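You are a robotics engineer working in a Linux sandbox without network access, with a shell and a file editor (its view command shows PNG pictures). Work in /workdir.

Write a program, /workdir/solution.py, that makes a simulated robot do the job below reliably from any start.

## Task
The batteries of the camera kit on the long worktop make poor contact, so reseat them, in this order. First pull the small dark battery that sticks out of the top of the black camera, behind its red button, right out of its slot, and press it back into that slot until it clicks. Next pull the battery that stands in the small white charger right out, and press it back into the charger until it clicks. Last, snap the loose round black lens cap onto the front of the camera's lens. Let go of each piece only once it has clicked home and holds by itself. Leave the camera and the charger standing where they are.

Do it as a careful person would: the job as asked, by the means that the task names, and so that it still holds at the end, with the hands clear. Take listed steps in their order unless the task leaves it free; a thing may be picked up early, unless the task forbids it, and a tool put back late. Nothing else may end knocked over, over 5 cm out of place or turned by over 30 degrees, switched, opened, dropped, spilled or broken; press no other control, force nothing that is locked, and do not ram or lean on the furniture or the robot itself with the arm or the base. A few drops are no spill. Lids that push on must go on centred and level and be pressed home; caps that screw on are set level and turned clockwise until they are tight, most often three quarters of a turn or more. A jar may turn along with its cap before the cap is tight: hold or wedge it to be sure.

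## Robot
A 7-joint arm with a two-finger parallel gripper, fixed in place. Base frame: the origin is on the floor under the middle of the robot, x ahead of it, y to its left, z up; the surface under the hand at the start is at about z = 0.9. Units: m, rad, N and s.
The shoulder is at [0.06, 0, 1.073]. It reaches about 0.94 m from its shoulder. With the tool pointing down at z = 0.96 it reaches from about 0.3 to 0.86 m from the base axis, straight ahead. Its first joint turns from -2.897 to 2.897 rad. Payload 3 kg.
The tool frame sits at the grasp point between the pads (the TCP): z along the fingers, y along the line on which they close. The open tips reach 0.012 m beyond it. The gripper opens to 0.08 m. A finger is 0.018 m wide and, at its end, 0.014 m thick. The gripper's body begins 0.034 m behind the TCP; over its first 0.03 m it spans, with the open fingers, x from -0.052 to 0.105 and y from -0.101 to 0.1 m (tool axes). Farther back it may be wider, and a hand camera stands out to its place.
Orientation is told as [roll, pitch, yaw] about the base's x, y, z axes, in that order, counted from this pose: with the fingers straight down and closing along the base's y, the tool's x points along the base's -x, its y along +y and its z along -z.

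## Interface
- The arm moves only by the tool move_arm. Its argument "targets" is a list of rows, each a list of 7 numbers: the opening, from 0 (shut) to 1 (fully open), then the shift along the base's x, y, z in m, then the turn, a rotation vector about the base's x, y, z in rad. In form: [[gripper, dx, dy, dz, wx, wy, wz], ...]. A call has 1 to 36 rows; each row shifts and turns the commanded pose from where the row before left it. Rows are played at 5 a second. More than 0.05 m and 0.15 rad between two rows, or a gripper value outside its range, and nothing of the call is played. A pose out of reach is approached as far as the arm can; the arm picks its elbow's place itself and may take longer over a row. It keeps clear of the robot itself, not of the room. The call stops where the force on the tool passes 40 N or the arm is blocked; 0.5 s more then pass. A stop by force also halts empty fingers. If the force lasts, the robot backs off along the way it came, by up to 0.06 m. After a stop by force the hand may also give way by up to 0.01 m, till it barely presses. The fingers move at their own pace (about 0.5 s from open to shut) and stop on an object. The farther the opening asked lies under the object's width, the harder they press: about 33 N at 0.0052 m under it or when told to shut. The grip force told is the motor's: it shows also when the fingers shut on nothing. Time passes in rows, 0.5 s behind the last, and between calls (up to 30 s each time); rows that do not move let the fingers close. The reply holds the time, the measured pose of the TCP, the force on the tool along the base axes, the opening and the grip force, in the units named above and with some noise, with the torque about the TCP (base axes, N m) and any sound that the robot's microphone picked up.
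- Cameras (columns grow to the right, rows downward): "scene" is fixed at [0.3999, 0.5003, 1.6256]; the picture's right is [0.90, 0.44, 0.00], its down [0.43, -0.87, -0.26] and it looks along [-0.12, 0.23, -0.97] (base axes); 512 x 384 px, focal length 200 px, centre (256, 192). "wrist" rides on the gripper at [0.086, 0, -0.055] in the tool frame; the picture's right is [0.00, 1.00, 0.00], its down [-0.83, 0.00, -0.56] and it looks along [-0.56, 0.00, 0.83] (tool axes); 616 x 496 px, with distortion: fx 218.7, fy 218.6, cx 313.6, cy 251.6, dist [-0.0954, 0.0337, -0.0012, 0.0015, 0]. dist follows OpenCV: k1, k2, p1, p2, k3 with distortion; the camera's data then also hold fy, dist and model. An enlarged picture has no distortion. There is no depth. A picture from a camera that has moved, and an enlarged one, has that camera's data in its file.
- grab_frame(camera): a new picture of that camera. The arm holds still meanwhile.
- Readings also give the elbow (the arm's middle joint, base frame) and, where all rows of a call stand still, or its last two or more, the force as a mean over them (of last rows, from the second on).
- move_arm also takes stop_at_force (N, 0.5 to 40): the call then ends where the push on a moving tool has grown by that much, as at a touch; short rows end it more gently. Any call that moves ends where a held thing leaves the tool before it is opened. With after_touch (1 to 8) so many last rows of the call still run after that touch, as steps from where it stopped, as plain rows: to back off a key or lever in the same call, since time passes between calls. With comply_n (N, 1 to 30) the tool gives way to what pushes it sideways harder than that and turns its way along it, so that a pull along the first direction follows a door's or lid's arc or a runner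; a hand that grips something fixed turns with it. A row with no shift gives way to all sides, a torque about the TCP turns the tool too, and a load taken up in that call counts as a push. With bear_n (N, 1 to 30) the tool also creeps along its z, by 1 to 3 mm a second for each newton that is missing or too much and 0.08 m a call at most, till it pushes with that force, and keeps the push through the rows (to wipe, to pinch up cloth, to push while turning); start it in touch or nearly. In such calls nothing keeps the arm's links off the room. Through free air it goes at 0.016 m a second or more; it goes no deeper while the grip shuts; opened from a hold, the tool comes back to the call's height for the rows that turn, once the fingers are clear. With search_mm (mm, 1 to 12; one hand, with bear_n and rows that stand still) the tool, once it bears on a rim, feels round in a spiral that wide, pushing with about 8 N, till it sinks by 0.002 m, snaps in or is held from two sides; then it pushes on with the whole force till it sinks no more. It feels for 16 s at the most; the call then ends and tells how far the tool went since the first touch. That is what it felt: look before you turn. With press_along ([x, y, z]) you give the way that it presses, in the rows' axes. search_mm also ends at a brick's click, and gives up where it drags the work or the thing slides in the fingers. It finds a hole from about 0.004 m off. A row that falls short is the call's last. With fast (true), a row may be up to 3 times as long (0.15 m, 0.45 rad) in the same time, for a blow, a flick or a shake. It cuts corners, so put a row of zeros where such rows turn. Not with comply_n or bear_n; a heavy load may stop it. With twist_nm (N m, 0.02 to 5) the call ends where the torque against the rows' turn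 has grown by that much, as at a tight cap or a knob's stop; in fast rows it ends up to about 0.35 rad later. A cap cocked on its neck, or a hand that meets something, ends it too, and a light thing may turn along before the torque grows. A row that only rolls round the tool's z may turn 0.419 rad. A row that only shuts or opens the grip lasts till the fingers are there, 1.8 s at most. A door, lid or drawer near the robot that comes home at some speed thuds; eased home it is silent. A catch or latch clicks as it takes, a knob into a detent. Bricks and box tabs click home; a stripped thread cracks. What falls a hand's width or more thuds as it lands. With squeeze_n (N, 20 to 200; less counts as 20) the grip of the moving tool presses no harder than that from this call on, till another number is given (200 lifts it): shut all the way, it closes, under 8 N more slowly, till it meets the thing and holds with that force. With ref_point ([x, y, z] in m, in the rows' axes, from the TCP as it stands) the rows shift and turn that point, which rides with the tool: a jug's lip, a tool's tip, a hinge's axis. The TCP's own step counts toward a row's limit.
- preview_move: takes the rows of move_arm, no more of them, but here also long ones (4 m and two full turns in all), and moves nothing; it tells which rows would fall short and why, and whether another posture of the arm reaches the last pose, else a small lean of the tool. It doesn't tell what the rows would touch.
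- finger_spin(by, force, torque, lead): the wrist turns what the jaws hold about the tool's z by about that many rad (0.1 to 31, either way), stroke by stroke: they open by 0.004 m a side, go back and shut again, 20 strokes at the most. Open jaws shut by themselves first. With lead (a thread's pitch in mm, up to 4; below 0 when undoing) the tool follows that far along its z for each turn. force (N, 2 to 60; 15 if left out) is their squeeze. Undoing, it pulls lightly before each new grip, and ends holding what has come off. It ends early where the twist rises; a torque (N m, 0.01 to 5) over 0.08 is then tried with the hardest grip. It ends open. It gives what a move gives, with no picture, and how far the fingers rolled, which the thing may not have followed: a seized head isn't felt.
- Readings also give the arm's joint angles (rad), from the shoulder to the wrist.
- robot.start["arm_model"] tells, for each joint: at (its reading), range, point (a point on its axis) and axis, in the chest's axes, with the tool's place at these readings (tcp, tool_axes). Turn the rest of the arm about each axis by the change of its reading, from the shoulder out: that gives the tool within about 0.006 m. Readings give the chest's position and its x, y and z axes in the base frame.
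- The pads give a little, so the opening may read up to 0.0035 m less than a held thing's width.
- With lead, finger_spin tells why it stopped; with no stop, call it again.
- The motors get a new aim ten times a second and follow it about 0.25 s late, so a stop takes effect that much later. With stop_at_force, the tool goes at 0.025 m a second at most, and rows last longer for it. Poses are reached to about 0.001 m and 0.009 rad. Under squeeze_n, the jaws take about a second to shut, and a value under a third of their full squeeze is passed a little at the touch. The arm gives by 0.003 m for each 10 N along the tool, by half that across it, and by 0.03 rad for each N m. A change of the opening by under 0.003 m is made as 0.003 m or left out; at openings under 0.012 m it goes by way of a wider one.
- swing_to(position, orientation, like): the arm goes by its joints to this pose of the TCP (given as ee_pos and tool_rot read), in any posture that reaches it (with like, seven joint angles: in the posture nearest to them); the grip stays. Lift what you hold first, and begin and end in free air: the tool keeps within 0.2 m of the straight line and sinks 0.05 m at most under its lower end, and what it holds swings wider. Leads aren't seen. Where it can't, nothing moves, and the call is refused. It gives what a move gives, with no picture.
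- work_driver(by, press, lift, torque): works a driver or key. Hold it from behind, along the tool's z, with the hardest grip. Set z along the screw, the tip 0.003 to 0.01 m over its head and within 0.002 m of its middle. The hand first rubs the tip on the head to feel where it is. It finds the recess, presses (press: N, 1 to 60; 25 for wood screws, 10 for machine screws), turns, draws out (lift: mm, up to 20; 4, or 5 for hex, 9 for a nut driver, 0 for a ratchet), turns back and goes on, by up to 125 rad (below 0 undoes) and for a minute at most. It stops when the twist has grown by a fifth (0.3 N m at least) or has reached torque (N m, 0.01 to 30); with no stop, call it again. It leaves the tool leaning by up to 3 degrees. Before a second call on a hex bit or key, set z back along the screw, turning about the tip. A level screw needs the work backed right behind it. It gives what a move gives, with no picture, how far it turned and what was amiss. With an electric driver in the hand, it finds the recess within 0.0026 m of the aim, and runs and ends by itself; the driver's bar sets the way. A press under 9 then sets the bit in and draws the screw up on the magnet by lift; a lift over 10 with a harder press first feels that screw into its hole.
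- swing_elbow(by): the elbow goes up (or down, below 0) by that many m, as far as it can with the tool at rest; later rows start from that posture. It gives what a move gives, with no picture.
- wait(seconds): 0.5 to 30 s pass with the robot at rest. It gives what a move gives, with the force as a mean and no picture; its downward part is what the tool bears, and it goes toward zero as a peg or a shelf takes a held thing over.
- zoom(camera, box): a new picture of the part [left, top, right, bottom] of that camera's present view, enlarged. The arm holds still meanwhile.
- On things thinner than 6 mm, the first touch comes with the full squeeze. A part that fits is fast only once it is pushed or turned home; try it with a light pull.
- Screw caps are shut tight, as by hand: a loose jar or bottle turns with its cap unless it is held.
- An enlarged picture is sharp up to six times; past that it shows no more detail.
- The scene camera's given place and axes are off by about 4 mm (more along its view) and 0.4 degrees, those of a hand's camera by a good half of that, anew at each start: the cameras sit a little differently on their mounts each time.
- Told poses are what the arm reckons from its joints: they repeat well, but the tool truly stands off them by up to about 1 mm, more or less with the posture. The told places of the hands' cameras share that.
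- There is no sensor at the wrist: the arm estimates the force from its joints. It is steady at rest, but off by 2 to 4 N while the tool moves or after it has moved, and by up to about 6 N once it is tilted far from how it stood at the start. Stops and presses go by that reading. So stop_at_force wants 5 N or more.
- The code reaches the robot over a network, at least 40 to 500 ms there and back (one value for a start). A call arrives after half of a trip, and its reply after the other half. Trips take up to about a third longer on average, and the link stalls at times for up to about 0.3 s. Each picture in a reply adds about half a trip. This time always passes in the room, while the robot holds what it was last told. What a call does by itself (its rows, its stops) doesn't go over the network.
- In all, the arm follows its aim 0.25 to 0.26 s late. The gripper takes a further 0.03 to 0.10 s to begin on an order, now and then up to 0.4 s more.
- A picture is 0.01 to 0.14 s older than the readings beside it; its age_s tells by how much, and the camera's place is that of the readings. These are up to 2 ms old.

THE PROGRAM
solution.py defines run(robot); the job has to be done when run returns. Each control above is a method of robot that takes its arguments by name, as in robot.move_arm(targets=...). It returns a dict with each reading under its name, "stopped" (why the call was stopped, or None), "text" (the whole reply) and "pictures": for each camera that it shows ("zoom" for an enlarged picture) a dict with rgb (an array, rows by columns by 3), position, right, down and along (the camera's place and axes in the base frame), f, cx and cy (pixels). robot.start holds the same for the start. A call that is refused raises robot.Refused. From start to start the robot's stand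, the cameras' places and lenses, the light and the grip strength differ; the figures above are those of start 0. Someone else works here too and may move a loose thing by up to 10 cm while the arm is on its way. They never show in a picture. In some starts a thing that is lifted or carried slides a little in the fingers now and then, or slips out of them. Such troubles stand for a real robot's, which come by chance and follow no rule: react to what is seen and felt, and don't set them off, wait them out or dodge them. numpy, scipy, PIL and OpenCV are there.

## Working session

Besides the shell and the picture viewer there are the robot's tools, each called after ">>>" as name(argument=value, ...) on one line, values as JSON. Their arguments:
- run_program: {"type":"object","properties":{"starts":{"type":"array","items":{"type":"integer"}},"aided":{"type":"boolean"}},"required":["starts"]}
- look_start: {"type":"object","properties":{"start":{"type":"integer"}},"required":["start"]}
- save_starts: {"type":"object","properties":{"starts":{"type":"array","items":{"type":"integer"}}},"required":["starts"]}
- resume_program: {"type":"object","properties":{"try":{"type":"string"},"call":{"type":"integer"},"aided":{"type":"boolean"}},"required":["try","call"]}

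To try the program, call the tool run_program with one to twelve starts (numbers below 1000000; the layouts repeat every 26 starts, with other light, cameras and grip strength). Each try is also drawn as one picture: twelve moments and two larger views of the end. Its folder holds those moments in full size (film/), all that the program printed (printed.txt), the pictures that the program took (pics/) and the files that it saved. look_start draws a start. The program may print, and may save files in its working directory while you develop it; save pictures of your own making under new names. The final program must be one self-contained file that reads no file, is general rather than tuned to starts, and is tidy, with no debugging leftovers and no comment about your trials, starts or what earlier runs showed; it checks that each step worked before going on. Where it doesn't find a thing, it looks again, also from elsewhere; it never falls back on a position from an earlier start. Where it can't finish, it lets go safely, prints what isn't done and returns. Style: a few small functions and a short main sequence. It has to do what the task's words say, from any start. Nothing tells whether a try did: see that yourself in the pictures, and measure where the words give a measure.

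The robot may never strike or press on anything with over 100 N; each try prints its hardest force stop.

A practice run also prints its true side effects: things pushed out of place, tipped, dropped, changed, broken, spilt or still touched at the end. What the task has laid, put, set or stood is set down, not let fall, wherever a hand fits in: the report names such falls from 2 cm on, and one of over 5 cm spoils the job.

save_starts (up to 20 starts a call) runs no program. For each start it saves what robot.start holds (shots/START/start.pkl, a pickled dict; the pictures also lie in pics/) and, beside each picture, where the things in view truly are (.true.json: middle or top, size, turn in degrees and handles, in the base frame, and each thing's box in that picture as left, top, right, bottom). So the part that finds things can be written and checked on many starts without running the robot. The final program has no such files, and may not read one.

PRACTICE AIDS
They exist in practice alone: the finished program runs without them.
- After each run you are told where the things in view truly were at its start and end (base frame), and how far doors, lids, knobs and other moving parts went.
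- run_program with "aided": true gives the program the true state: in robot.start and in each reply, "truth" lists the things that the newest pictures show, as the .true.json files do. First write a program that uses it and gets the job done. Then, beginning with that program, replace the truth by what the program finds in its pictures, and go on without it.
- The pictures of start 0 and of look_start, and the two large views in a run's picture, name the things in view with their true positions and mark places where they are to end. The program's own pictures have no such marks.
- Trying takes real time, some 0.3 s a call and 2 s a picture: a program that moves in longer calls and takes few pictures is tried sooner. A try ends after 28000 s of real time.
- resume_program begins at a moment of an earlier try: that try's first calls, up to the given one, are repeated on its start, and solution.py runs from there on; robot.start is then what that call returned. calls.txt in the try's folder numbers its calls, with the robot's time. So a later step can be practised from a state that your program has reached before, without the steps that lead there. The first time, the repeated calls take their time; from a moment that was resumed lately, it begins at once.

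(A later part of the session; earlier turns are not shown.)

>>> run_program(starts=[0,68,69,72], aided=true)

```text
start 0: the program ran to its end; ended at 33 s after 25 calls; force stops 0; side effects: none; picture: runs/095_start0/film.png
truly, at the start (base frame, m): camera middle [0.36, 0.626, 0.948], turned 0.0 degrees; battery charger middle [0.15, 0.676, 0.921], turned 0.0 degrees; lens focus ring middle [0.362, 0.582, 0.937], turned to 0.0 degrees (shut 0.0, open 90.0); shutter button middle [0.308, 0.599, 0.973], slid to -0.0 (shut 0.0, open 0.002); camera power button middle [0.308, 0.622, 0.973], slid to -0.0 (shut 0.0, open 0.002); camera battery middle [0.311, 0.649, 0.962], turned 0.0 degrees; mode dial middle [0.404, 0.637, 0.978], turned to 0.0 degrees (shut 0.0, open 200.0); spare battery middle [0.15, 0.682, 0.947], turned 0.0 degrees
truly, at the end (base frame, m): camera middle [0.36, 0.626, 0.948], turned 0.0 degrees; battery charger middle [0.15, 0.676, 0.921], turned 0.0 degrees; lens focus ring middle [0.362, 0.582, 0.937], turned to 15.7 degrees (shut 0.0, open 90.0); shutter button middle [0.308, 0.599, 0.973], slid to -0.0 (shut 0.0, open 0.002); camera power button middle [0.308, 0.622, 0.973], slid to -0.0 (shut 0.0, open 0.002); mode dial middle [0.404, 0.636, 0.978], turned to 0.0 degrees (shut 0.0, open 200.0); camera battery middle [0.311, 0.649, 0.962], turned 0.0 degrees; lens cap middle [0.55, 0.45, 0.905], turned 0.0 degrees; spare battery middle [0.15, 0.682, 0.947], turned 0.0 degrees; teaspoon middle [0.63, 0.56, 0.907], turned 10.0 degrees; battery charger cord middle [0.169, 0.85, 0.935]
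truly, parts that move: lens focus ring turns from 0 (shut) to 90 (open) degrees: 0 at the start, 0 to 15.7 on the way, 15.7 at the end; shutter button slides from 0 (shut) to 2 (open) mm: -0 at the start, -0 to -0 on the way, -0 at the end; camera power button slides from 0 (shut) to 2 (open) mm: -0 at the start, -0 to -0 on the way, -0 at the end; mode dial turns from 0 (shut) to 200 (open) degrees: 0 at the start, 0 to 0 on the way, 0 at the end; top drawer slides from 0 (shut) to 475 (open) mm: 0 at the start, 0 to 0 on the way, 0 at the end

start 68: the program ran to its end; ended at 44 s after 27 calls; force stops 0; side effects: none; picture: runs/095_start68/film.png
truly, at the start (base frame, m): camera middle [0.676, -0.36, 0.948], turned -90.0 degrees; battery charger middle [0.726, -0.15, 0.921], turned -90.0 degrees; lens focus ring middle [0.632, -0.362, 0.937], turned to 0.0 degrees (shut 0.0, open 90.0); shutter button middle [0.649, -0.308, 0.973], slid to -0.0 (shut 0.0, open 0.002); spare battery middle [0.732, -0.15, 0.947], turned -90.0 degrees; camera battery middle [0.699, -0.311, 0.962], turned -90.0 degrees
truly, at the end (base frame, m): camera middle [0.675, -0.36, 0.948], turned -91.0 degrees; battery charger middle [0.726, -0.15, 0.921], turned -90.0 degrees; lens focus ring middle [0.631, -0.361, 0.937], turned to 19.7 degrees (shut 0.0, open 90.0); shutter button middle [0.649, -0.308, 0.973], slid to -0.0 (shut 0.0, open 0.002); camera power button middle [0.672, -0.308, 0.973], slid to -0.0 (shut 0.0, open 0.002); mode dial middle [0.685, -0.405, 0.978], turned to 0.0 degrees (shut 0.0, open 200.0); camera battery middle [0.699, -0.312, 0.962], turned -91.0 degrees; lens cap middle [0.5, -0.55, 0.905], turned -90.0 degrees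; spare battery middle [0.732, -0.15, 0.947], turned -90.0 degrees; top drawer middle [0.528, -0.418, 0.769], slid to 0.0 (shut 0.0, open 0.475); teaspoon middle [0.61, -0.63, 0.907], turned -80.0 degrees; battery charger cord middle [0.9, -0.169, 0.935]; second drawer middle [0.528, -0.418, 0.628], slid to 0.0 (shut 0.0, open 0.475)
truly, parts that move: lens focus ring turns from 0 (shut) to 90 (open) degrees: 0 at the start, 0 to 19.7 on the way, 19.7 at the end; shutter button slides from 0 (shut) to 2 (open) mm: -0 at the start, -0 to -0 on the way, -0 at the end; mode dial turns from 0 (shut) to 200 (open) degrees: 0 at the start, 0 to 0 on the way, 0 at the end; top drawer slides from 0 (shut) to 475 (open) mm: 0 at the start, 0 to 0 on the way, 0 at the end; camera power button slides from 0 (shut) to 2 (open) mm: -0 at the start, -0 to -0 on the way, -0 at the end; second drawer slides from 0 (shut) to 475 (open) mm: 0 at the start, 0 to 0 on the way, 0 at the end

start 69: the program ran to its end; ended at 48 s after 31 calls; force stops 0; side effects: none; picture: runs/095_start69/film.png
truly, at the start (base frame, m): camera middle [0.31, 0.726, 0.948], turned 0.0 degrees; battery charger middle [0.1, 0.776, 0.921], turned 0.0 degrees; lens focus ring middle [0.312, 0.682, 0.937], turned to 0.0 degrees (shut 0.0, open 90.0); shutter button middle [0.258, 0.699, 0.973], slid to -0.0 (shut 0.0, open 0.002); camera power button middle [0.258, 0.722, 0.973], slid to -0.0 (shut 0.0, open 0.002); camera battery middle [0.261, 0.749, 0.962], turned 0.0 degrees; mode dial middle [0.354, 0.737, 0.978], turned to 0.0 degrees (shut 0.0, open 200.0); spare battery middle [0.1, 0.782, 0.947], turned 0.0 degrees; lens cap middle [0.5, 0.55, 0.905], turned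 0.0 degrees
truly, at the end (base frame, m): camera middle [0.313, 0.725, 0.948], turned -2.0 degrees; battery charger middle [0.1, 0.776, 0.921], turned 0.0 degrees; lens focus ring middle [0.313, 0.681, 0.937], turned to 32.3 degrees (shut 0.0, open 90.0); shutter button middle [0.26, 0.699, 0.973], slid to -0.0 (shut 0.0, open 0.002); camera power button middle [0.26, 0.722, 0.973], slid to -0.0 (shut 0.0, open 0.002); mode dial middle [0.357, 0.734, 0.978], turned to 0.0 degrees (shut 0.0, open 200.0); camera battery middle [0.264, 0.75, 0.962], turned -2.0 degrees; lens cap middle [0.5, 0.55, 0.905], turned 0.0 degrees; spare battery middle [0.1, 0.782, 0.947], turned 0.0 degrees; top drawer middle [0.368, 0.578, 0.769], slid to 0.0 (shut 0.0, open 0.475); teaspoon middle [0.58, 0.66, 0.907], turned 10.0 degrees; battery charger cord middle [0.119, 0.95, 0.935]; second drawer middle [0.368, 0.578, 0.628], slid to 0.0 (shut 0.0, open 0.475)
truly, parts that move: lens focus ring turns from 0 (shut) to 90 (open) degrees: 0 at the start, 0 to 32.3 on the way, 32.3 at the end; shutter button slides from 0 (shut) to 2 (open) mm: -0 at the start, -0 to -0 on the way, -0 at the end; camera power button slides from 0 (shut) to 2 (open) mm: -0 at the start, -0 to -0 on the way, -0 at the end; mode dial turns from 0 (shut) to 200 (open) degrees: 0 at the start, 0 to 0 on the way, 0 at the end; top drawer slides from 0 (shut) to 475 (open) mm: 0 at the start, 0 to 0 on the way, 0 at the end; second drawer slides from 0 (shut) to 475 (open) mm: 0 at the start, 0 to 0 on the way, 0 at the end

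start 72: the program ran to its end; ended at 57 s after 39 calls; force stops 0; side effects: none; picture: runs/095_start72/film.png
truly, at the start (base frame, m): camera middle [0.31, 0.676, 0.948], turned 0.0 degrees; battery charger middle [0.1, 0.726, 0.921], turned 0.0 degrees; lens focus ring middle [0.312, 0.632, 0.937], turned to 0.0 degrees (shut 0.0, open 90.0); lens cap middle [0.5, 0.5, 0.905], turned 0.0 degrees; shutter button middle [0.258, 0.649, 0.973], slid to -0.0 (shut 0.0, open 0.002); mode dial middle [0.354, 0.687, 0.978], turned to 0.0 degrees (shut 0.0, open 200.0); camera power button middle [0.258, 0.672, 0.973], slid to -0.0 (shut 0.0, open 0.002)
truly, at the end (base frame, m): camera middle [0.31, 0.675, 0.948], turned -2.0 degrees; battery charger middle [0.1, 0.726, 0.921], turned 0.0 degrees; lens focus ring middle [0.311, 0.631, 0.937], turned to 49.6 degrees (shut 0.0, open 90.0); shutter button middle [0.257, 0.65, 0.973], slid to -0.0 (shut 0.0, open 0.002); camera power button middle [0.258, 0.673, 0.973], slid to -0.0 (shut 0.0, open 0.002); mode dial middle [0.354, 0.685, 0.978], turned to 0.0 degrees (shut 0.0, open 200.0); camera battery middle [0.262, 0.7, 0.962], turned -2.0 degrees; lens cap middle [0.5, 0.5, 0.905], turned 0.0 degrees; spare battery middle [0.1, 0.732, 0.947], turned 0.0 degrees; top drawer middle [0.368, 0.528, 0.769], slid to 0.0 (shut 0.0, open 0.475); teaspoon middle [0.58, 0.61, 0.907], turned 10.0 degrees; battery charger cord middle [0.119, 0.9, 0.935]; second drawer middle [0.368, 0.528, 0.628], slid to 0.0 (shut 0.0, open 0.475)
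truly, parts that move: lens focus ring turns from 0 (shut) to 90 (open) degrees: 0 at the start, 0 to 49.6 on the way, 49.6 at the end; shutter button slides from 0 (shut) to 2 (open) mm: -0 at the start, -0 to -0 on the way, -0 at the end; mode dial turns from 0 (shut) to 200 (open) degrees: 0 at the start, 0 to 0 on the way, 0 at the end; camera power button slides from 0 (shut) to 2 (open) mm: -0 at the start, -0 to -0 on the way, -0 at the end; top drawer slides from 0 (shut) to 475 (open) mm: 0 at the start, 0 to 0 on the way, 0 at the end; second drawer slides from 0 (shut) to 475 (open) mm: 0 at the start, 0 to 0 on the way, 0 at the end
```

```bash
cd /workdir/v2; python build.py final; wc -l /workdir/solution.py; cat build.py; sed -n 1,330p /workdir/solution.py
```

```text
794 /workdir/solution.py
import sys,re
s=open('/workdir/v2/main.py').read()
if len(sys.argv)>1 and sys.argv[1]=='final':
    s=re.sub(r'#D\{.*?#D\}\n','',s,flags=re.S); s=''.join(l for l in s.splitlines(True) if not l.rstrip().endswith('#D'))
elif len(sys.argv)>1: s+='\n\n'+open(sys.argv[1]).read()
open('/workdir/solution.py','w').write(s); compile(s,'s','exec')
"""Reseat the two batteries of the camera kit, then snap the cap onto the lens."""
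from collections import namedtuple
from contextlib import suppress

import cv2
import numpy as np
from scipy.optimize import least_squares
from scipy.spatial.transform import Rotation as Rot

UP = np.array([0.0, 0.0, 1.0])
DOWN = np.diag([-1.0, 1.0, -1.0])
TABLE = 0.9
TIPS = 0.012

# A pose is (x, y, z, yaw) of a thing's foot. The thing's own x runs across it, its y from front to back.
BUTTON = np.array([-0.0520, -0.0040, 0.0753])
DIAL_MARK = np.array([0.0442, 0.0181, 0.0862])
FLASH = np.array([0.0022, -0.0231, 0.0881])
CAP_SEAT = np.array([0.0012, -0.0695, 0.0403])
BARREL = np.array([0.0015, -0.0515, 0.038])
FOOTPRINT = [(-0.072, -0.04, 0), (-0.072, 0.034, 0), (0.072, 0.034, 0), (0.072, -0.012, 0),
             (0.034, -0.066, 0), (-0.03, -0.066, 0)]
CHARGER_TEXT = np.array([0.0, -0.0221, 0.025])

CAP_RADIUS = 0.0293
CAP_FACE = 0.009
PAD_CORNER = np.array([-0.009, 0.0, TIPS])
PICK_LEAN = np.radians(48)
FIT_LEAN = PICK_LEAN - np.pi / 2
FOLLOW_THROUGH = 0.02
TAP_OFFSETS = [(0, 0, 0), (-0.0005, 0, -0.001), (0.0007, 0, 0.0005)]
HELD_FACE = PAD_CORNER + CAP_FACE * np.array([np.sin(PICK_LEAN), 0, -np.cos(PICK_LEAN)])
BATTERY_HALF = 0.0075
ARROW_HEIGHT = 0.0113
WORD_HEIGHT = 0.0265

# Position, orientation and joint angles that lead the arm upright past the robot's mast and down before it.
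PAST_MAST = [([-0.18, 0.10, 1.86], [1.5, -0.69, 0.85], [2.0, -0.3, 0.4, 0.6, 0, 1.3, 1]),
             ([0.25, 0.13, 1.87], [0, -1.54, 0.6], [0.6, -0.3, 0, 0.6, 0, 1.3, 0]),
             ([0.42, 0.25, 1.26], [0, 0, 0.6], [0.6, -0.4, 0, 2.0, 0, 1.5, 0])]

# Prints: size, the widest stroke, the widest gap between letters, and 1 if light or -1 if dark.
Print = namedtuple('Print', 'length width stroke gap shade')
CAP_WORD = Print(0.0326, 0.006, 0.003, 0.002, 1)
CHARGER_WORD = Print(0.0386, 0.0035, 0.002, 0.004, -1)
FLASH_WINDOW = Print(0.0185, 0.006, 0.008, 0.0005, 1)
BATTERY_WORD = Print(0.024, 0.003, 0.0015, 0.0025, 1)
ARROW = Print(0.0061, 0.006, 0.006, 0.0005, 1)


class Failed(Exception):
    """A step cannot be finished."""


class OutOfReach(Failed):
    """The arm cannot get to a pose."""


# ---------------------------------------------------------------- geometry

def turn(vector):
    return Rot.from_rotvec(vector).as_matrix()


def hand(yaw, lean):
    """Tool axes with the wrist camera facing the yaw; a lean below 0 swings the fingers that way."""
    return turn(UP * yaw) @ turn([0, lean, 0]) @ DOWN


def heading(vector):
    return np.arctan2(vector[1], vector[0])


def nearest(angle, to, period=2 * np.pi):
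    return angle - period * np.round((angle - to) / period)


def own_axes(pose):
    return turn(UP * pose[3])


def facing(pose):
    """Yaw of a hand that looks at the thing's front."""
    return pose[3] + np.pi / 2


def place(pose, local):
    """Base coordinates of a point on a thing that stands at the pose."""
    return pose[:3] + own_axes(pose) @ local


def shifted(pose, local):
    return np.append(place(pose, local), pose[3])


def stands_at(pose, goal):
    return np.linalg.norm((pose - goal)[:2]) < 0.006 and abs(nearest(pose[3] - goal[3], 0)) < 0.07


def level(vector):
    return vector * [1, 1, 0]


# ---------------------------------------------------------------- pictures

def axes(pic):
    return np.stack([pic['right'], pic['down'], pic['along']], 1)


def matrix(pic, fy):
    return np.array([[pic['f'], 0, pic['cx']], [0, fy, pic['cy']], [0, 0, 1]])


def corrected(pic, error):
    """The picture with its camera shifted and turned by the mounting error."""
    right, down, along = (axes(pic) @ turn(error[3:])).T
    return dict(pic, position=pic['position'] + axes(pic) @ error[:3], right=right, down=down, along=along)


def project(pic, points):
    d = (points - pic['position']) @ axes(pic)
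    return d[..., :2] / np.maximum(d[..., 2:], 1e-6) * pic['f'] + [pic['cx'], pic['cy']]


def onto(pic, pixels, z):
    """Where the rays through the pixels meet the level z."""
    xy = (np.asarray(pixels, float) - [pic['cx'], pic['cy']]) / pic['f']
    rays = xy @ axes(pic)[:, :2].T + pic['along']
    return pic['position'] + rays * (z - pic['position'][2]) / np.minimum(rays[..., 2:], -1e-3)


def flattened(pic, centre, frame, half, step):
    """Log brightness on a square of the frame's x-y plane, and the point that each cell shows."""
    x, y = np.meshgrid(*[np.arange(-half, half + step / 2, step)] * 2)
    grid = centre + np.dstack([x, y]) @ frame[:, :2].T
    grey = cv2.GaussianBlur(pic['rgb'].mean(2).astype('f4'), (0, 0), 0.8)
    pixels = project(pic, grid).astype('f4')
    return cv2.remap(np.log(grey + 10), pixels, None, cv2.INTER_LINEAR, borderMode=cv2.BORDER_REPLICATE), grid


def outlines(mask):
    return cv2.findContours(mask.astype('u1'), cv2.RETR_EXTERNAL, cv2.CHAIN_APPROX_NONE)[0]


def middle(outline):
    moments = cv2.moments(outline)
    return np.array([moments['m10'], moments['m01']]) / moments['m00']


def patches(pic, mask, z):
    """Place and shape of each patch of a mask, laid on the level z."""
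    found = []
    for outline in (o for o in outlines(mask) if cv2.contourArea(o) > 1):
        mm = (1000 * onto(pic, outline[:, 0], z)[:, :2]).astype('f4')
        centre, sides, _ = cv2.minAreaRect(mm)
        found.append(dict(centre=np.append(np.divide(centre, 1000), z), pixel=middle(outline),
                          width=min(sides) / 1000, length=max(sides) / 1000,
                          fill=cv2.contourArea(mm) / max(np.prod(sides), 1e-6)))
    return found


def find_print(pic, sign, centre, frame, reach):
    """Middle and long side of a print on the frame's x-y plane near the centre, or None."""
    step = 0.0002
    face, grid = flattened(pic, centre, frame, reach + sign.length / 2, step)
    ink = cv2.morphologyEx(sign.shade * face, cv2.MORPH_TOPHAT, np.ones((int(sign.stroke / step) | 1,) * 2))
    gap = cv2.getStructuringElement(cv2.MORPH_ELLIPSE, (int(sign.gap / step) | 1,) * 2)
    for contrast in (0.3, 0.15, 0.5, 0.8):
        for outline in outlines(cv2.morphologyEx((ink > contrast).astype('u1'), cv2.MORPH_CLOSE, gap)):
            corners = cv2.boxPoints(cv2.minAreaRect(outline))
            short, long = sorted(np.diff(corners[:3], axis=0) * step, key=np.linalg.norm)
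            if (abs(np.linalg.norm(long) - sign.length) < max(0.08 * sign.length, 0.0012)
                    and abs(np.linalg.norm(short) - sign.width) < 0.0012):
                point = grid[0, 0] + frame[:, :2] @ middle(cv2.convexHull(outline)) * step
                if np.linalg.norm(point - centre) < reach:
                    return point, frame[:, :2] @ long
    return None


# ---------------------------------------------------------------- the things in the pictures

def red_patches(pic):
    r, g, b = cv2.GaussianBlur(pic['rgb'].astype('f4'), (0, 0), 0.8).transpose(2, 0, 1)
    return patches(pic, np.minimum(r - g, r - 2 * g + b) / (r + 25) > 0.15, TABLE + BUTTON[2])


def button_spots(pic):
    found = [p for p in red_patches(pic) if 0.004 < p['width'] and p['length'] < 0.03]
    return [p['centre'] for p in sorted(found, key=lambda p: abs(p['width'] - 0.013))]


def charger_spots(pic):
    """Middles of white patches of the charger's size."""
    white = cv2.GaussianBlur(pic['rgb'].min(2), (0, 0), 0.8)
    mask = (white > 1.5 * cv2.medianBlur(white, 151) + 8).astype('u1')
    found = patches(pic, cv2.morphologyEx(mask, cv2.MORPH_OPEN, np.ones((2, 2))), TABLE + 0.018)
    return [p['centre'] for p in found if 0.06 < p['width'] and p['length'] < 0.11 and p['fill'] > 0.5]


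def cap_spots(pic, step=0.002):
    """Middles of round edges of the cap's size and height, the clearest first."""
    plan, grid = flattened(pic, onto(pic, [pic['cx'], pic['cy']], TABLE + CAP_FACE), np.eye(3), 200 * step, step)
    dy, dx = np.gradient(cv2.GaussianBlur(plan, (0, 0), 1))
    score, radius = 0, CAP_RADIUS / step
    for angle in np.linspace(0, 2 * np.pi, 48, endpoint=False):
        c, s = float(np.cos(angle)), float(np.sin(angle))
        edge = np.clip((abs(c * dx + s * dy) - 2 * abs(c * dy - s * dx)) / 0.01, 0, 1)
        score = score + cv2.getRectSubPix(edge, plan.shape, (200 + radius * c, 200 + radius * s)) / 48
    peaks = np.argwhere((score == cv2.dilate(score, np.ones((25, 25)))) & (score > 0.76))
    return [grid[i, j] for i, j in sorted(peaks, key=lambda ij: -score[tuple(ij)])]


def see_camera(pic):
    """The camera's pose and (landmark, pixel) pairs from its red button and dial mark, or None."""
    reds, span = red_patches(pic), DIAL_MARK - BUTTON
    for button in (p['pixel'] for p in reds if 0.008 < p['width'] and p['length'] < 0.022):
        for mark in (p['pixel'] for p in reds if p['width'] < 0.005 and 0.003 < p['length'] < 0.014):
            start = onto(pic, button, TABLE + BUTTON[2])
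            seen = onto(pic, mark, TABLE + DIAL_MARK[2]) - start
            if abs(np.linalg.norm(seen) - np.linalg.norm(span)) < 0.012:
                yaw = heading(seen) - heading(span)
                return np.append(start - turn(UP * yaw) @ BUTTON, yaw), [(BUTTON, button), (DIAL_MARK, mark)]
    return None


def follow_camera(pic, pose):
    """The pose shifted to where the picture shows the camera's button, or None."""
    expected = place(pose, BUTTON)
    for button in (p['pixel'] for p in red_patches(pic) if 0.008 < p['width'] and p['length'] < 0.022):
        moved = onto(pic, button, expected[2]) - expected
        if np.linalg.norm(moved) < 0.015:
            return pose + np.append(moved, 0)
    return None


def follow_charger(pic, pose, reach=0.015):
    """The charger's pose from the word on its top, near the given pose, or None."""
    word = find_print(pic, CHARGER_WORD, place(pose, CHARGER_TEXT), own_axes(pose), reach)
    if word is None:
        return None
    yaw = nearest(heading(word[1]), pose[3], np.pi)
    return np.append(word[0] - turn(UP * yaw) @ CHARGER_TEXT, yaw)


# A slot: the middle of its rim on the host, its depth, the opening that clears its battery, the host's finder.
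Slot = namedtuple('Slot', 'rim depth clear follow')
CAMERA_SLOT = Slot(np.array([-0.0487, 0.023, 0.072]), 0.030, 0.41, follow_camera)
CHARGER_SLOT = Slot(np.array([0.0, 0.006, 0.043]), 0.016, 0.55, follow_charger)


# ---------------------------------------------------------------- the arm

class Arm:
    """Keeps the commanded pose, the wrist camera's mounting error and the last click heard."""

    def __init__(self, robot):
        self.robot, self.state = robot, robot.start
        self.grip, self.latched, self.mount_error = 1.0, True, np.zeros(6)
        self.aim_p, self.aim_R = self.p, self.R
        self.lens = robot.grab_frame(camera='wrist')['pictures']['wrist']
        self.lens_place = self.R.T @ (self.lens['position'] - self.p)
        self.lens_axes = self.R.T @ axes(self.lens)

    @property
    def p(self):
        return np.array(self.state['ee_pos'])

    @property
    def R(self):
        return Rot.from_euler('xyz', self.state['tool_rot']).as_matrix() @ DOWN

    @property
    def opening(self):
        return self.state['opening']

    @property
    def squeezes(self):
        return self.state['grasp_force'] > 6 and self.opening > 0.005

    @property
    def load(self):
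        return self.state['force'][2]

    def angles(self):
        """Commanded yaw and lean of the hand."""
        return heading(self.aim_R[:, 1]) - np.pi / 2, np.arctan2(self.aim_R[2, 0], -self.aim_R[2, 2])

    def play(self, rows, **options):
        """Play rows of move_arm; False if they were cut short."""
        for first in range(0, len(rows), 36):
            self.state = self.robot.move_arm(targets=rows[first:first + 36], **options)
            for line in self.state['text'].splitlines():
                for word in line.replace(',', ' ').split() if line.startswith('heard') else ():
                    self.latched = {'snap': True, 'pop': False}.get(word, self.latched)
            if self.state['stopped'] or 'out of reach' in self.state['text']:
                self.aim_p, self.aim_R = self.p, self.R
                return False
        return True

    def move(self, p, yaw=None, lean=None, step=0.04, rows=None, grip=None, **options):
        """Go straight to a pose, turning the way round that the wrist allows; False if cut short."""
        (yaw0, lean0), free = self.angles(), np.radians(47)
        start = np.array([nearest(yaw0, heading(self.aim_p) + free), lean0])
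        end = np.array([nearest(yaw0 if yaw is None else yaw, heading(p) + free), lean0 if lean is None else lean])
        rows = rows or 1 + int(max(np.linalg.norm(p - self.aim_p) / step, np.linalg.norm(end - start) / 0.11))
        way = [self.aim_R] + [hand(*angles) for angles in np.linspace(start, end, rows + 1)[1:]]
        turns = [Rot.from_matrix(after @ before.T).as_rotvec() for before, after in zip(way, way[1:])]
        shift, self.aim_p, self.aim_R = (p - self.aim_p) / rows, p, way[-1]
        self.grip = self.grip if grip is None else grip
        return self.play([np.r_[self.grip, shift, w].tolist() for w in turns], **options)

    def shift(self, by, **options):
        return self.move(self.aim_p + by, **options)

    def go(self, p, *angles, **options):
        """A move through free air, which nothing should stop."""
        for _ in range(3):
            if self.move(p, *angles, **options):
                return
            if self.state['stopped'] and 'left the tool' not in self.state['stopped']:
                raise Failed('the way is blocked')
        raise OutOfReach('a pose is out of reach')

    def set_grip(self, grip):
        self.shift(0, rows=3, grip=grip)

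    def touch(self, depth):
        """Sink until something is felt; False if nothing was."""
        return not self.shift(-depth * UP, step=0.002, stop_at_force=6)
```

```bash
sed -n 330,800p /workdir/solution.py
```

```text
    def view(self):
        pic = self.robot.grab_frame(camera='wrist')['pictures']['wrist']
        rgb = cv2.undistort(pic['rgb'], matrix(pic, pic['fy']), np.array(pic['dist']), None, matrix(pic, pic['f']))
        return corrected(dict(pic, rgb=rgb), self.mount_error)

    def zoom(self, point, radius):
        """An enlarged picture of what lies within the radius of a point."""
        lens, ray = self.lens, (self.R.T @ (point - self.p) - self.lens_place) @ self.lens_axes
        pixel = cv2.projectPoints(ray, np.zeros(3), np.zeros(3), matrix(lens, lens['fy']), np.array(lens['dist']))[0]
        size = np.array(lens['rgb'].shape[1::-1])
        half = size * np.clip(radius * lens['f'] / abs(ray[2]) / size[0], 1 / 12, 1 / 2)
        centre = np.clip(pixel.ravel(), half, size - half)
        box = np.r_[centre - half, centre + half].astype(int).tolist()
        reply = self.robot.zoom(camera='wrist', box=box)
        return corrected(reply['pictures']['zoom'], self.mount_error)


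# ---------------------------------------------------------------- finding the things

def clear_mast(arm):
    """Bring the arm to the front if it stands behind the robot's mast."""
    forward = turn(UP * -0.7 * np.sign(arm.p[1])) @ arm.p - arm.p
    if "robot's body" in arm.robot.preview_move(targets=[[1, *forward.tolist(), 0, 0, 0]])['text']:
        for position, orientation, joints in PAST_MAST:
            with suppress(arm.robot.Refused):
                arm.state = arm.robot.swing_to(position=position, orientation=orientation, like=joints)
        arm.aim_p, arm.aim_R = arm.p, arm.R


def look_for(arm, name, stations, spots, examine):
    """From one station after another, examine the likely spots until the thing is found."""
    for station in stations:
        with suppress(OutOfReach):
            arm.go(*station)
            for spot in [s for s in spots(arm.view()) if 0.3 < np.hypot(*s[:2]) < 0.92][:3]:
                found = examine(spot)
                if found is not None:
                    return found
    raise Failed(f'the {name} was not found')


def stations_around(arm):
    """Places to look out over the room from, the nearest first."""
    bearings = sorted(np.linspace(-1.5, 1.5, 7), key=lambda a: abs(a - heading(arm.p)))
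    return [(turn(UP * a) @ [radius, 0, height], a, -0.3)
            for count in (3, 7) for radius, height in ((0.46, 1.25), (0.52, 1.2)) for a in bearings[:count]]


def stations_by(camera):
    offsets = [(0.08, -0.1, 0.25), (-0.15, -0.14, 0.25), (0.2, -0.22, 0.25), (0, -0.22, 0.25), (0.08, -0.1, 0.25)]
    return [(place(camera, offset), facing(camera), 0) for offset in offsets]


def survey_camera(arm, guess):
    """The camera's pose from three sides, which also tell the wrist camera's mounting error; or None."""
    sights = []
    for roll in (-0.96, 0.96, 0):
        arm.go(place(guess, 0.153 * UP), facing(guess) + roll, 0)
        pic = arm.zoom(place(guess, BUTTON[2] * UP), 0.075)
        seen = see_camera(pic)
        if seen is None:
            return None
        sights += [(pic, *pair) for pair in seen[1]]

    def misses(x):
        pose = np.insert(x[:3], 2, TABLE)
        pixels = [project(corrected(pic, x[3:]), place(pose, local)) - pixel for pic, local, pixel in sights]
        return np.r_[np.ravel(pixels) / 0.5, x[3:6] / 0.002, x[6:] / 0.003]

    fit = least_squares(misses, np.r_[np.delete(seen[0], 2), np.zeros(6)], x_scale=0.001)
    if np.abs(fit.fun).max() > 6:
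        return None
    arm.mount_error = arm.mount_error + fit.x[3:]
    return np.insert(fit.x[:3], 2, TABLE)


def find_camera(arm, stations):
    def examine(spot):
        arm.go(spot + turn(UP * heading(spot)) @ [-0.09, 0, 0.19], heading(spot), 0)
        seen = see_camera(arm.zoom(spot, 0.15))
        return seen and survey_camera(arm, seen[0])

    return look_for(arm, 'camera', stations, button_spots, examine)


def find_charger(arm, camera):
    def examine(spot):
        guess = np.r_[spot[:2], TABLE, camera[3]]
        arm.go(place(guess, [0, -0.03, 0.125]), facing(guess), 0)
        return follow_charger(arm.zoom(spot, 0.07), guess, 0.03)

    return look_for(arm, 'charger', stations_by(camera), charger_spots, examine)


def find_cap(arm, camera):
    """The place on the worktop under the cap's middle, and whether the cap lies with its printed face up."""
    def examine(spot):
        arm.go(level(spot) + (TABLE + 0.13) * UP, pick_yaw(spot, camera), 0.3)
        pic = arm.zoom(spot, 0.06)
        for disc in cap_spots(pic, 0.0005):
            word = find_print(pic, CAP_WORD, disc, np.eye(3), 0.006)
            return (disc if word is None else word[0]) - CAP_FACE * UP, word is not None
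        return None

    return look_for(arm, 'lens cap', stations_by(camera), cap_spots, examine)


def aim_at_lens(arm, camera):
    """The camera's pose as seen from above its front, with the hand leaning as it fits the cap; or None."""
    for height in (0.16, 0.14):
        arm.go(place(camera, CAP_SEAT + [0, -0.03, height]), facing(camera), FIT_LEAN, step=0.03)
        pic = arm.zoom(place(camera, 0.08 * UP), 0.07)
        seen = see_camera(pic)
        if seen is None:
            continue
        pose, pairs = seen
        window = find_print(pic, FLASH_WINDOW, place(pose, FLASH), own_axes(pose) @ turn([1.0, 0, 0]), 0.004)
        if window is not None:
            pairs.append((FLASH, project(pic, window[0])))
            pose = least_squares(lambda x: np.ravel([project(pic, place(x, a)) - b for a, b in pairs]), pose).x
        return pose
    return None


def locate_camera(arm, camera):
    """The camera's pose, looked for anew if it doesn't stand about where it is thought to."""
    seen = aim_at_lens(arm, camera)
    if seen is None:
        camera = find_camera(arm, stations_by(camera))
        seen = aim_at_lens(arm, camera)
    return camera if seen is None else seen


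# ---------------------------------------------------------------- the batteries

def holds_battery(arm):
    return arm.squeezes and 0.026 < arm.opening < 0.033


def watch(arm, slot, pose):
    """The host's pose as a close look at its slot shows it, or None."""
    return slot.follow(arm.zoom(place(pose, slot.rim + [0, -0.018, -0.005]), 0.05), pose)


def release(arm, slot, pose):
    arm.set_grip(slot.clear)
    arm.go(level(arm.aim_p) + (place(pose, slot.rim)[2] + 0.05) * UP, step=0.012)


def grip_battery(arm, slot, pose, aside):
    """Shut the fingers on the battery with their tips on the slot's rim; False if they don't get there."""
    low = place(pose, slot.rim + [aside, 0, TIPS])
    arm.go(low + 0.028 * UP, facing(pose), 0, grip=slot.clear)
    arm.shift(level(low - arm.p))
    if slot.clear > 0.45:
        if arm.touch(0.022):
            return False
        arm.set_grip(0.395)
    arm.touch(arm.aim_p[2] - low[2] + 0.008)
    if abs(arm.p[2] - low[2]) > 0.002:
        return False
    if not arm.latched:
        arm.shift(0.004 * UP)
    arm.set_grip(0)
    return holds_battery(arm)


def lever(arm):
    """Rock the fingertips on the rim: that draws the battery off its catch while holding its host down."""
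    arm.shift(-0.006 * UP, rows=2)
    for lean in (-0.05, -0.08, -0.11, -0.13):
        arm.shift(0, lean=lean, rows=2)
        if not arm.latched:
            break
    arm.shift(0.008 * UP, rows=2)


def pull_out(arm, slot, pose):
    """Pull the battery right out. Returns the host's pose and the TCP's place over the slot, or None."""
    seat, before = arm.p, watch(arm, slot, pose)
    if arm.latched:
        lever(arm)
    arm.shift(0.005 * UP, lean=0, grip=(arm.opening - 0.002) / 0.08)
    after = watch(arm, slot, pose)
    if arm.latched or before is None or after is None or np.linalg.norm((after - before)[:3]) > 0.0022:
        arm.touch(0.015)
        return None
    arm.move(level(arm.aim_p) + (seat[2] + 0.052) * UP, step=0.01)
    if not holds_battery(arm):
        return None
    return after, seat + (after - before)[:3]


def arrow_miss(arm, slot, pose):
    """How far the battery, standing on the rim, is off the slot, by the arrow on its face."""
    frame, wanted = own_axes(pose), place(pose, slot.rim + [0, -BATTERY_HALF, ARROW_HEIGHT])
    pic = arm.zoom(wanted, 0.04)
    arrow = find_print(pic, ARROW, wanted, frame @ turn([np.pi / 2, 0, 0]), 0.012)
    return np.zeros(3) if arrow is None else onto(pic, project(pic, arrow[0]), wanted[2]) - wanted


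def enter_slot(arm, slot, pose, seat):
    """Lower the battery into its slot, correcting where it lands on the rim; False if it doesn't go in."""
    def inside():
        return arm.p[2] - seat[2] < slot.depth - 0.005

    arm.move(seat + (slot.depth + 0.012) * UP, step=0.01)
    arm.shift(level(seat - arm.p))
    for attempt in range(6):
        arm.touch(slot.depth + 0.022)
        if not inside() and attempt % 2:
            arm.shift(0, rows=2, bear_n=8, search_mm=4)
            arm.aim_p, arm.aim_R = arm.p, arm.R
        if inside() or not holds_battery(arm):
            return holds_battery(arm)
        aim = arm.p - arrow_miss(arm, slot, pose) + 0.004 * UP
        arm.shift(0.004 * UP)
        arm.move(aim)
        arm.shift(level(aim - arm.p))
    return False


def press_home(arm):
    """Press until the catch clicks, then take the load off; False if it doesn't hold."""
    arm.set_grip(0)
    for _ in range(3):
        start = arm.aim_p
        while not arm.latched and arm.load < 30 and start[2] - arm.aim_p[2] < 0.03 and arm.shift(-0.002 * UP):
            pass
        if start[2] - arm.aim_p[2] > 0.002:
            arm.move(start - 0.002 * UP, step=0.003)
        if arm.latched:
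            return True
    return False


def press_top(arm, slot, pose):
    """Press a battery that sits loose in its slot home with the shut fingertips."""
    above = place(pose, slot.rim + [0, 0, 0.04 - slot.depth + TIPS + 0.01])
    arm.go(above, grip=0.1, rows=4)
    arm.shift(-0.02 * UP, step=0.002, stop_at_force=16)
    arm.go(above + 0.015 * UP)


def stand_up(arm, slot, pose):
    """Take a battery that lies askew on its slot by its faces and stand it back in; False if none lies so."""
    frame, face = own_axes(pose) @ turn([np.pi / 2, 0, 0]), place(pose, slot.rim + [0, -BATTERY_HALF, 0.012])
    word = find_print(arm.zoom(face, 0.05), BATTERY_WORD, face, frame, 0.02)
    tilt = 0 if word is None else -nearest(heading(frame.T @ word[1]), 0, np.pi)
    if abs(tilt) < 0.3:
        return False
    grasp, lean = word[0] - frame @ [0, 0.002, BATTERY_HALF], 0.12 + min(tilt, 0)
    arm.move(grasp + 0.038 * UP, pose[3], lean, grip=0.3)
    arm.go(level(grasp) + (face[2] + 0.014) * UP, pose[3], lean, step=0.01)
    arm.set_grip(0.16)
    on_rim = place(pose, slot.rim + WORD_HEIGHT * UP) + hand(pose[3], lean - tilt) @ arm.R.T @ (arm.p - grasp)
    arm.shift(0.018 * UP, step=0.01)
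    for aside in [np.zeros(3)] + [turn(UP * angle) @ [0.0012, 0, 0] for angle in range(0, 14, 2)]:
        arm.move(on_rim + 0.004 * UP, None, lean - tilt)
        arm.shift(level(on_rim + aside - arm.p))
        arm.shift(-0.011 * UP, step=0.002, stop_at_force=9)
        if arm.p[2] < on_rim[2] - 0.004:
            break
    arm.set_grip(0.3)
    arm.move(on_rim + 0.02 * UP, step=0.012)
    return True


def reseat(arm, slot, find_host):
    """Pull a battery right out of its slot and press it back until it clicks."""
    arm.latched, pose = True, find_host()
    for aside in (-0.0003, -0.0008, 0.0005, -0.0014, 0, -0.0008, 0.001):
        arm.go(place(pose, slot.rim + 0.05 * UP), facing(pose), 0, grip=slot.clear)
        seen = watch(arm, slot, pose)
        if seen is None or not arm.latched and stand_up(arm, slot, seen):
            pose = find_host()
            continue
        pose = seen
        out = grip_battery(arm, slot, pose, aside) and pull_out(arm, slot, pose)
        if out and enter_slot(arm, slot, *out):
            break
        if out and holds_battery(arm):
            raise Failed('the battery does not go back into its slot')
        if holds_battery(arm):
            press_home(arm)
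        release(arm, slot, pose)
    else:
        raise Failed('the battery could not be pulled out' if arm.latched else 'the battery is not back in its slot')
    press_home(arm)
    release(arm, slot, pose)
    for _ in range(2):
        if not arm.latched:
            press_top(arm, slot, out[0])
    if not arm.latched:
        raise Failed('the battery did not click home')
    arm.go(level(arm.aim_p) + (TABLE + 0.125) * UP, grip=1)
    return pose


# ---------------------------------------------------------------- the lens cap

def holds_cap(arm):
    return arm.squeezes and 0.052 < arm.opening < 0.062


def pick_yaw(spot, camera):
    """A yaw in which the leaning hand, whose body lies low beside its fingers, keeps off the camera."""
    def room(yaw):
        along, aside, _ = (np.array([place(camera, corner) - spot for corner in FOOTPRINT]) @ turn(UP * yaw)).T
        return min(0.01, np.max([-along - 0.015, along - 0.145, abs(aside) - 0.1], 0).min())

    return max(heading(spot) + np.radians([130, 160, 100, 195, 70, -70, -105]), key=room)


def come_down(arm, point, yaw, lean):
    """Lower the corner of the pads to a point, until the worktop is felt."""
    low = point - hand(yaw, lean) @ PAD_CORNER
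    arm.go(low + 0.04 * UP, yaw, lean)
    arm.go(low + 0.008 * UP, step=0.02)
    arm.touch(0.02)


def rise(arm):
    arm.go(arm.aim_p + 0.04 * UP, step=0.02)
    arm.go(level(arm.aim_p) + (TABLE + 0.07) * UP, None, 0.2)


def pick_cap(arm, camera):
    """Take the cap by its rim with the hand leaning, so that it can be stood on edge. Returns how it lay."""
    arm.grip = 0.95
    spot, face_up = find_cap(arm, camera)
    come_down(arm, spot, pick_yaw(spot, camera), PICK_LEAN)
    arm.set_grip(0)
    rise(arm)
    return spot, face_up


def put_down(arm, spot, face_up):
    """Lay the held cap face up on a free spot. To turn it over, it is stood on edge and taken anew."""
    yaw, centre = heading(spot) + np.pi / 2, spot + CAP_RADIUS * UP
    arm.go(level(arm.aim_p) + (TABLE + 0.14) * UP)
    arm.go(spot + 0.14 * UP, yaw, 0)
    if face_up:
        come_down(arm, spot, yaw, PICK_LEAN)
    else:
        come_down(arm, centre, yaw, FIT_LEAN)
        arm.set_grip(0.95)
        arm.go(centre + 0.003 * UP, yaw, 0.7)
        arm.set_grip(0)
        arm.go(centre + 0.01 * UP, rows=2)
        arm.go(arm.aim_p, yaw, -0.4)
        arm.touch(0.04)
    arm.set_grip(0.95)
    rise(arm)


def cap_in_hand(arm):
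    """The middle of the held cap's face in the tool frame, or None."""
    expected, frame = arm.p + arm.R @ HELD_FACE, arm.R @ hand(0, PICK_LEAN).T
    pic = arm.zoom(expected, 0.045)
    word = find_print(pic, CAP_WORD._replace(length=0.032), expected, frame, 0.012)
    if word is None:
        return None
    face = pic['position'] + (word[0] - pic['position']) * CAP_WORD.length / np.linalg.norm(word[1])
    return arm.R.T @ (face - arm.p) * [1, 0, 1]


def tcp_at_seat(camera, face=HELD_FACE):
    return place(camera, CAP_SEAT) - hand(facing(camera), FIT_LEAN) @ face


def tap_on(arm, camera):
    """Snap the held cap on with a short quick push, which the camera's mass stands. Returns the camera's pose."""
    arm.latched, frame, yaw = False, own_axes(camera), facing(camera)
    for offset in ([0, -0.1, 0.03], [0, -0.085, 0], [0, -0.06, 0]):
        if holds_cap(arm):
            arm.go(tcp_at_seat(camera) + frame @ offset, yaw, FIT_LEAN, step=0.025)
    face = cap_in_hand(arm) if holds_cap(arm) else None
    if face is None:
        return camera
    stroke = tcp_at_seat(camera, face) - (0.75 * arm.p + 0.25 * arm.aim_p)
    arm.shift(stroke * (1 + FOLLOW_THROUGH / np.linalg.norm(stroke)), yaw=yaw, lean=FIT_LEAN, rows=1, fast=True)
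    for up, swing in ((0.0015, 0), (-0.003, 0), (0.0015, 0.04), (0, -0.04)):
        if not arm.latched:
            arm.shift(frame @ [0, 0.001, up], yaw=yaw + swing, rows=1)
    if not arm.latched:
        arm.go(arm.aim_p - 0.05 * frame[:, 1], step=0.015)
    return shifted(camera, [0, FOLLOW_THROUGH, 0])


def cap_stays_on(arm):
    """Let go of the cap and see whether it sits on the lens."""
    face, frame = arm.p + arm.R @ HELD_FACE, arm.R @ hand(0, PICK_LEAN).T
    arm.set_grip(0.9)
    arm.go(arm.aim_p + 0.04 * frame[:, 2], step=0.015)
    word = find_print(arm.zoom(face, 0.05), CAP_WORD, face, frame, 0.012)
    arm.go(arm.aim_p + 0.12 * UP)
    return arm.latched and word is not None


def slide_camera(arm, camera, goal):
    """Take the standing camera by its bare lens barrel and slide it to the goal. Returns its pose."""
    def tcp(pose, offset=(0, 0, 0)):
        return place(pose, BARREL + offset) - hand(facing(pose), FIT_LEAN) @ PAD_CORNER

    for _ in range(3):
        if stands_at(camera, goal):
            break
        arm.go(tcp(camera, [0, -0.04, 0.03]), facing(camera), FIT_LEAN, grip=0.9)
        arm.go(tcp(camera, [0, -0.03, 0]))
        arm.go(tcp(camera), step=0.006)
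        arm.set_grip(0)
        arm.move(tcp(goal), facing(goal), step=0.004)
        arm.set_grip(0.9)
        arm.go(tcp(goal, [0, -0.035, 0.01]), step=0.015)
        camera = locate_camera(arm, goal)
    return camera


def fit_cap(arm, camera):
    """Snap the cap onto the lens. The camera is first drawn forward by as much as the push sends it back."""
    home = camera = locate_camera(arm, camera)
    ready, rest, dropped = shifted(home, [0, -FOLLOW_THROUGH, 0]), None, False
    for offset in TAP_OFFSETS * 3:
        if not dropped:
            camera = slide_camera(arm, camera, ready)
        spot, face_up = pick_cap(arm, camera)
        rest = spot if rest is None else rest
        if holds_cap(arm) and face_up and stands_at(camera, ready):
            camera = tap_on(arm, shifted(camera, offset))
            if arm.latched and cap_stays_on(arm):
                return
        dropped = not holds_cap(arm)
        if not dropped:
            put_down(arm, rest, face_up)
        camera = locate_camera(arm, camera)
    raise Failed('the cap did not snap on')


# ---------------------------------------------------------------- the job

def let_go(arm):
    """Set down whatever is held and take the hand clear."""
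    if arm.squeezes:
        arm.touch(arm.p[2] - TABLE)
    arm.set_grip(min(1, arm.opening / 0.08 + 0.1))
    for _ in range(2):
        arm.move(level(arm.aim_p) + max(arm.aim_p[2], TABLE + 0.125) * UP, step=0.02)


def run(robot):
    arm = Arm(robot)
    undone = ['reseat the camera battery', 'reseat the charger battery', 'fit the lens cap']
    try:
        clear_mast(arm)
        camera = reseat(arm, CAMERA_SLOT, lambda: find_camera(arm, stations_around(arm)))
        undone.pop(0)
        reseat(arm, CHARGER_SLOT, lambda: find_charger(arm, camera))
        undone.pop(0)
        arm.go(place(camera, [-0.1, -0.12, 0.2]))
        fit_cap(arm, camera)
    except (Failed, robot.Refused) as trouble:
        let_go(arm)
        print(f'Stopped: {trouble}. Not done: {", ".join(undone)}.')
```

```bash
cd /workdir; python -m pyflakes solution.py 2>&1 | head; awk 'length>120{print FILENAME": "FNR": "length}' solution.py; python - <<'E'
import ast,re
s=open('/workdir/solution.py').read()
t=ast.parse(s)
names=set()
for n in ast.walk(t):
    if isinstance(n,(ast.FunctionDef,ast.ClassDef)): names.add(n.name)
    if isinstance(n,ast.Name) and isinstance(n.ctx,ast.Store): names.add(n.id)
for n in sorted(names):
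    if len(re.findall(r'\b'+n+r'\b',s))<2: print('unused',n)
for f in ast.walk(t):
    if isinstance(f,ast.FunctionDef):
        st={n.id for n in ast.walk(f) if isinstance(n,ast.Name) and isinstance(n.ctx,ast.Store)}|{a.arg for a in f.args.args}
        ld={n.id for n in ast.walk(f) if isinstance(n,ast.Name) and isinstance(n.ctx,ast.Load)}
        u=st-ld-{'_','self'}
        if u: print(f.name,u)
        if f.end_lineno-f.lineno>28: print('long',f.name,f.end_lineno-f.lineno)
E
```

```text
python3.13: No module named pyflakes
unused __init__
unused run
```

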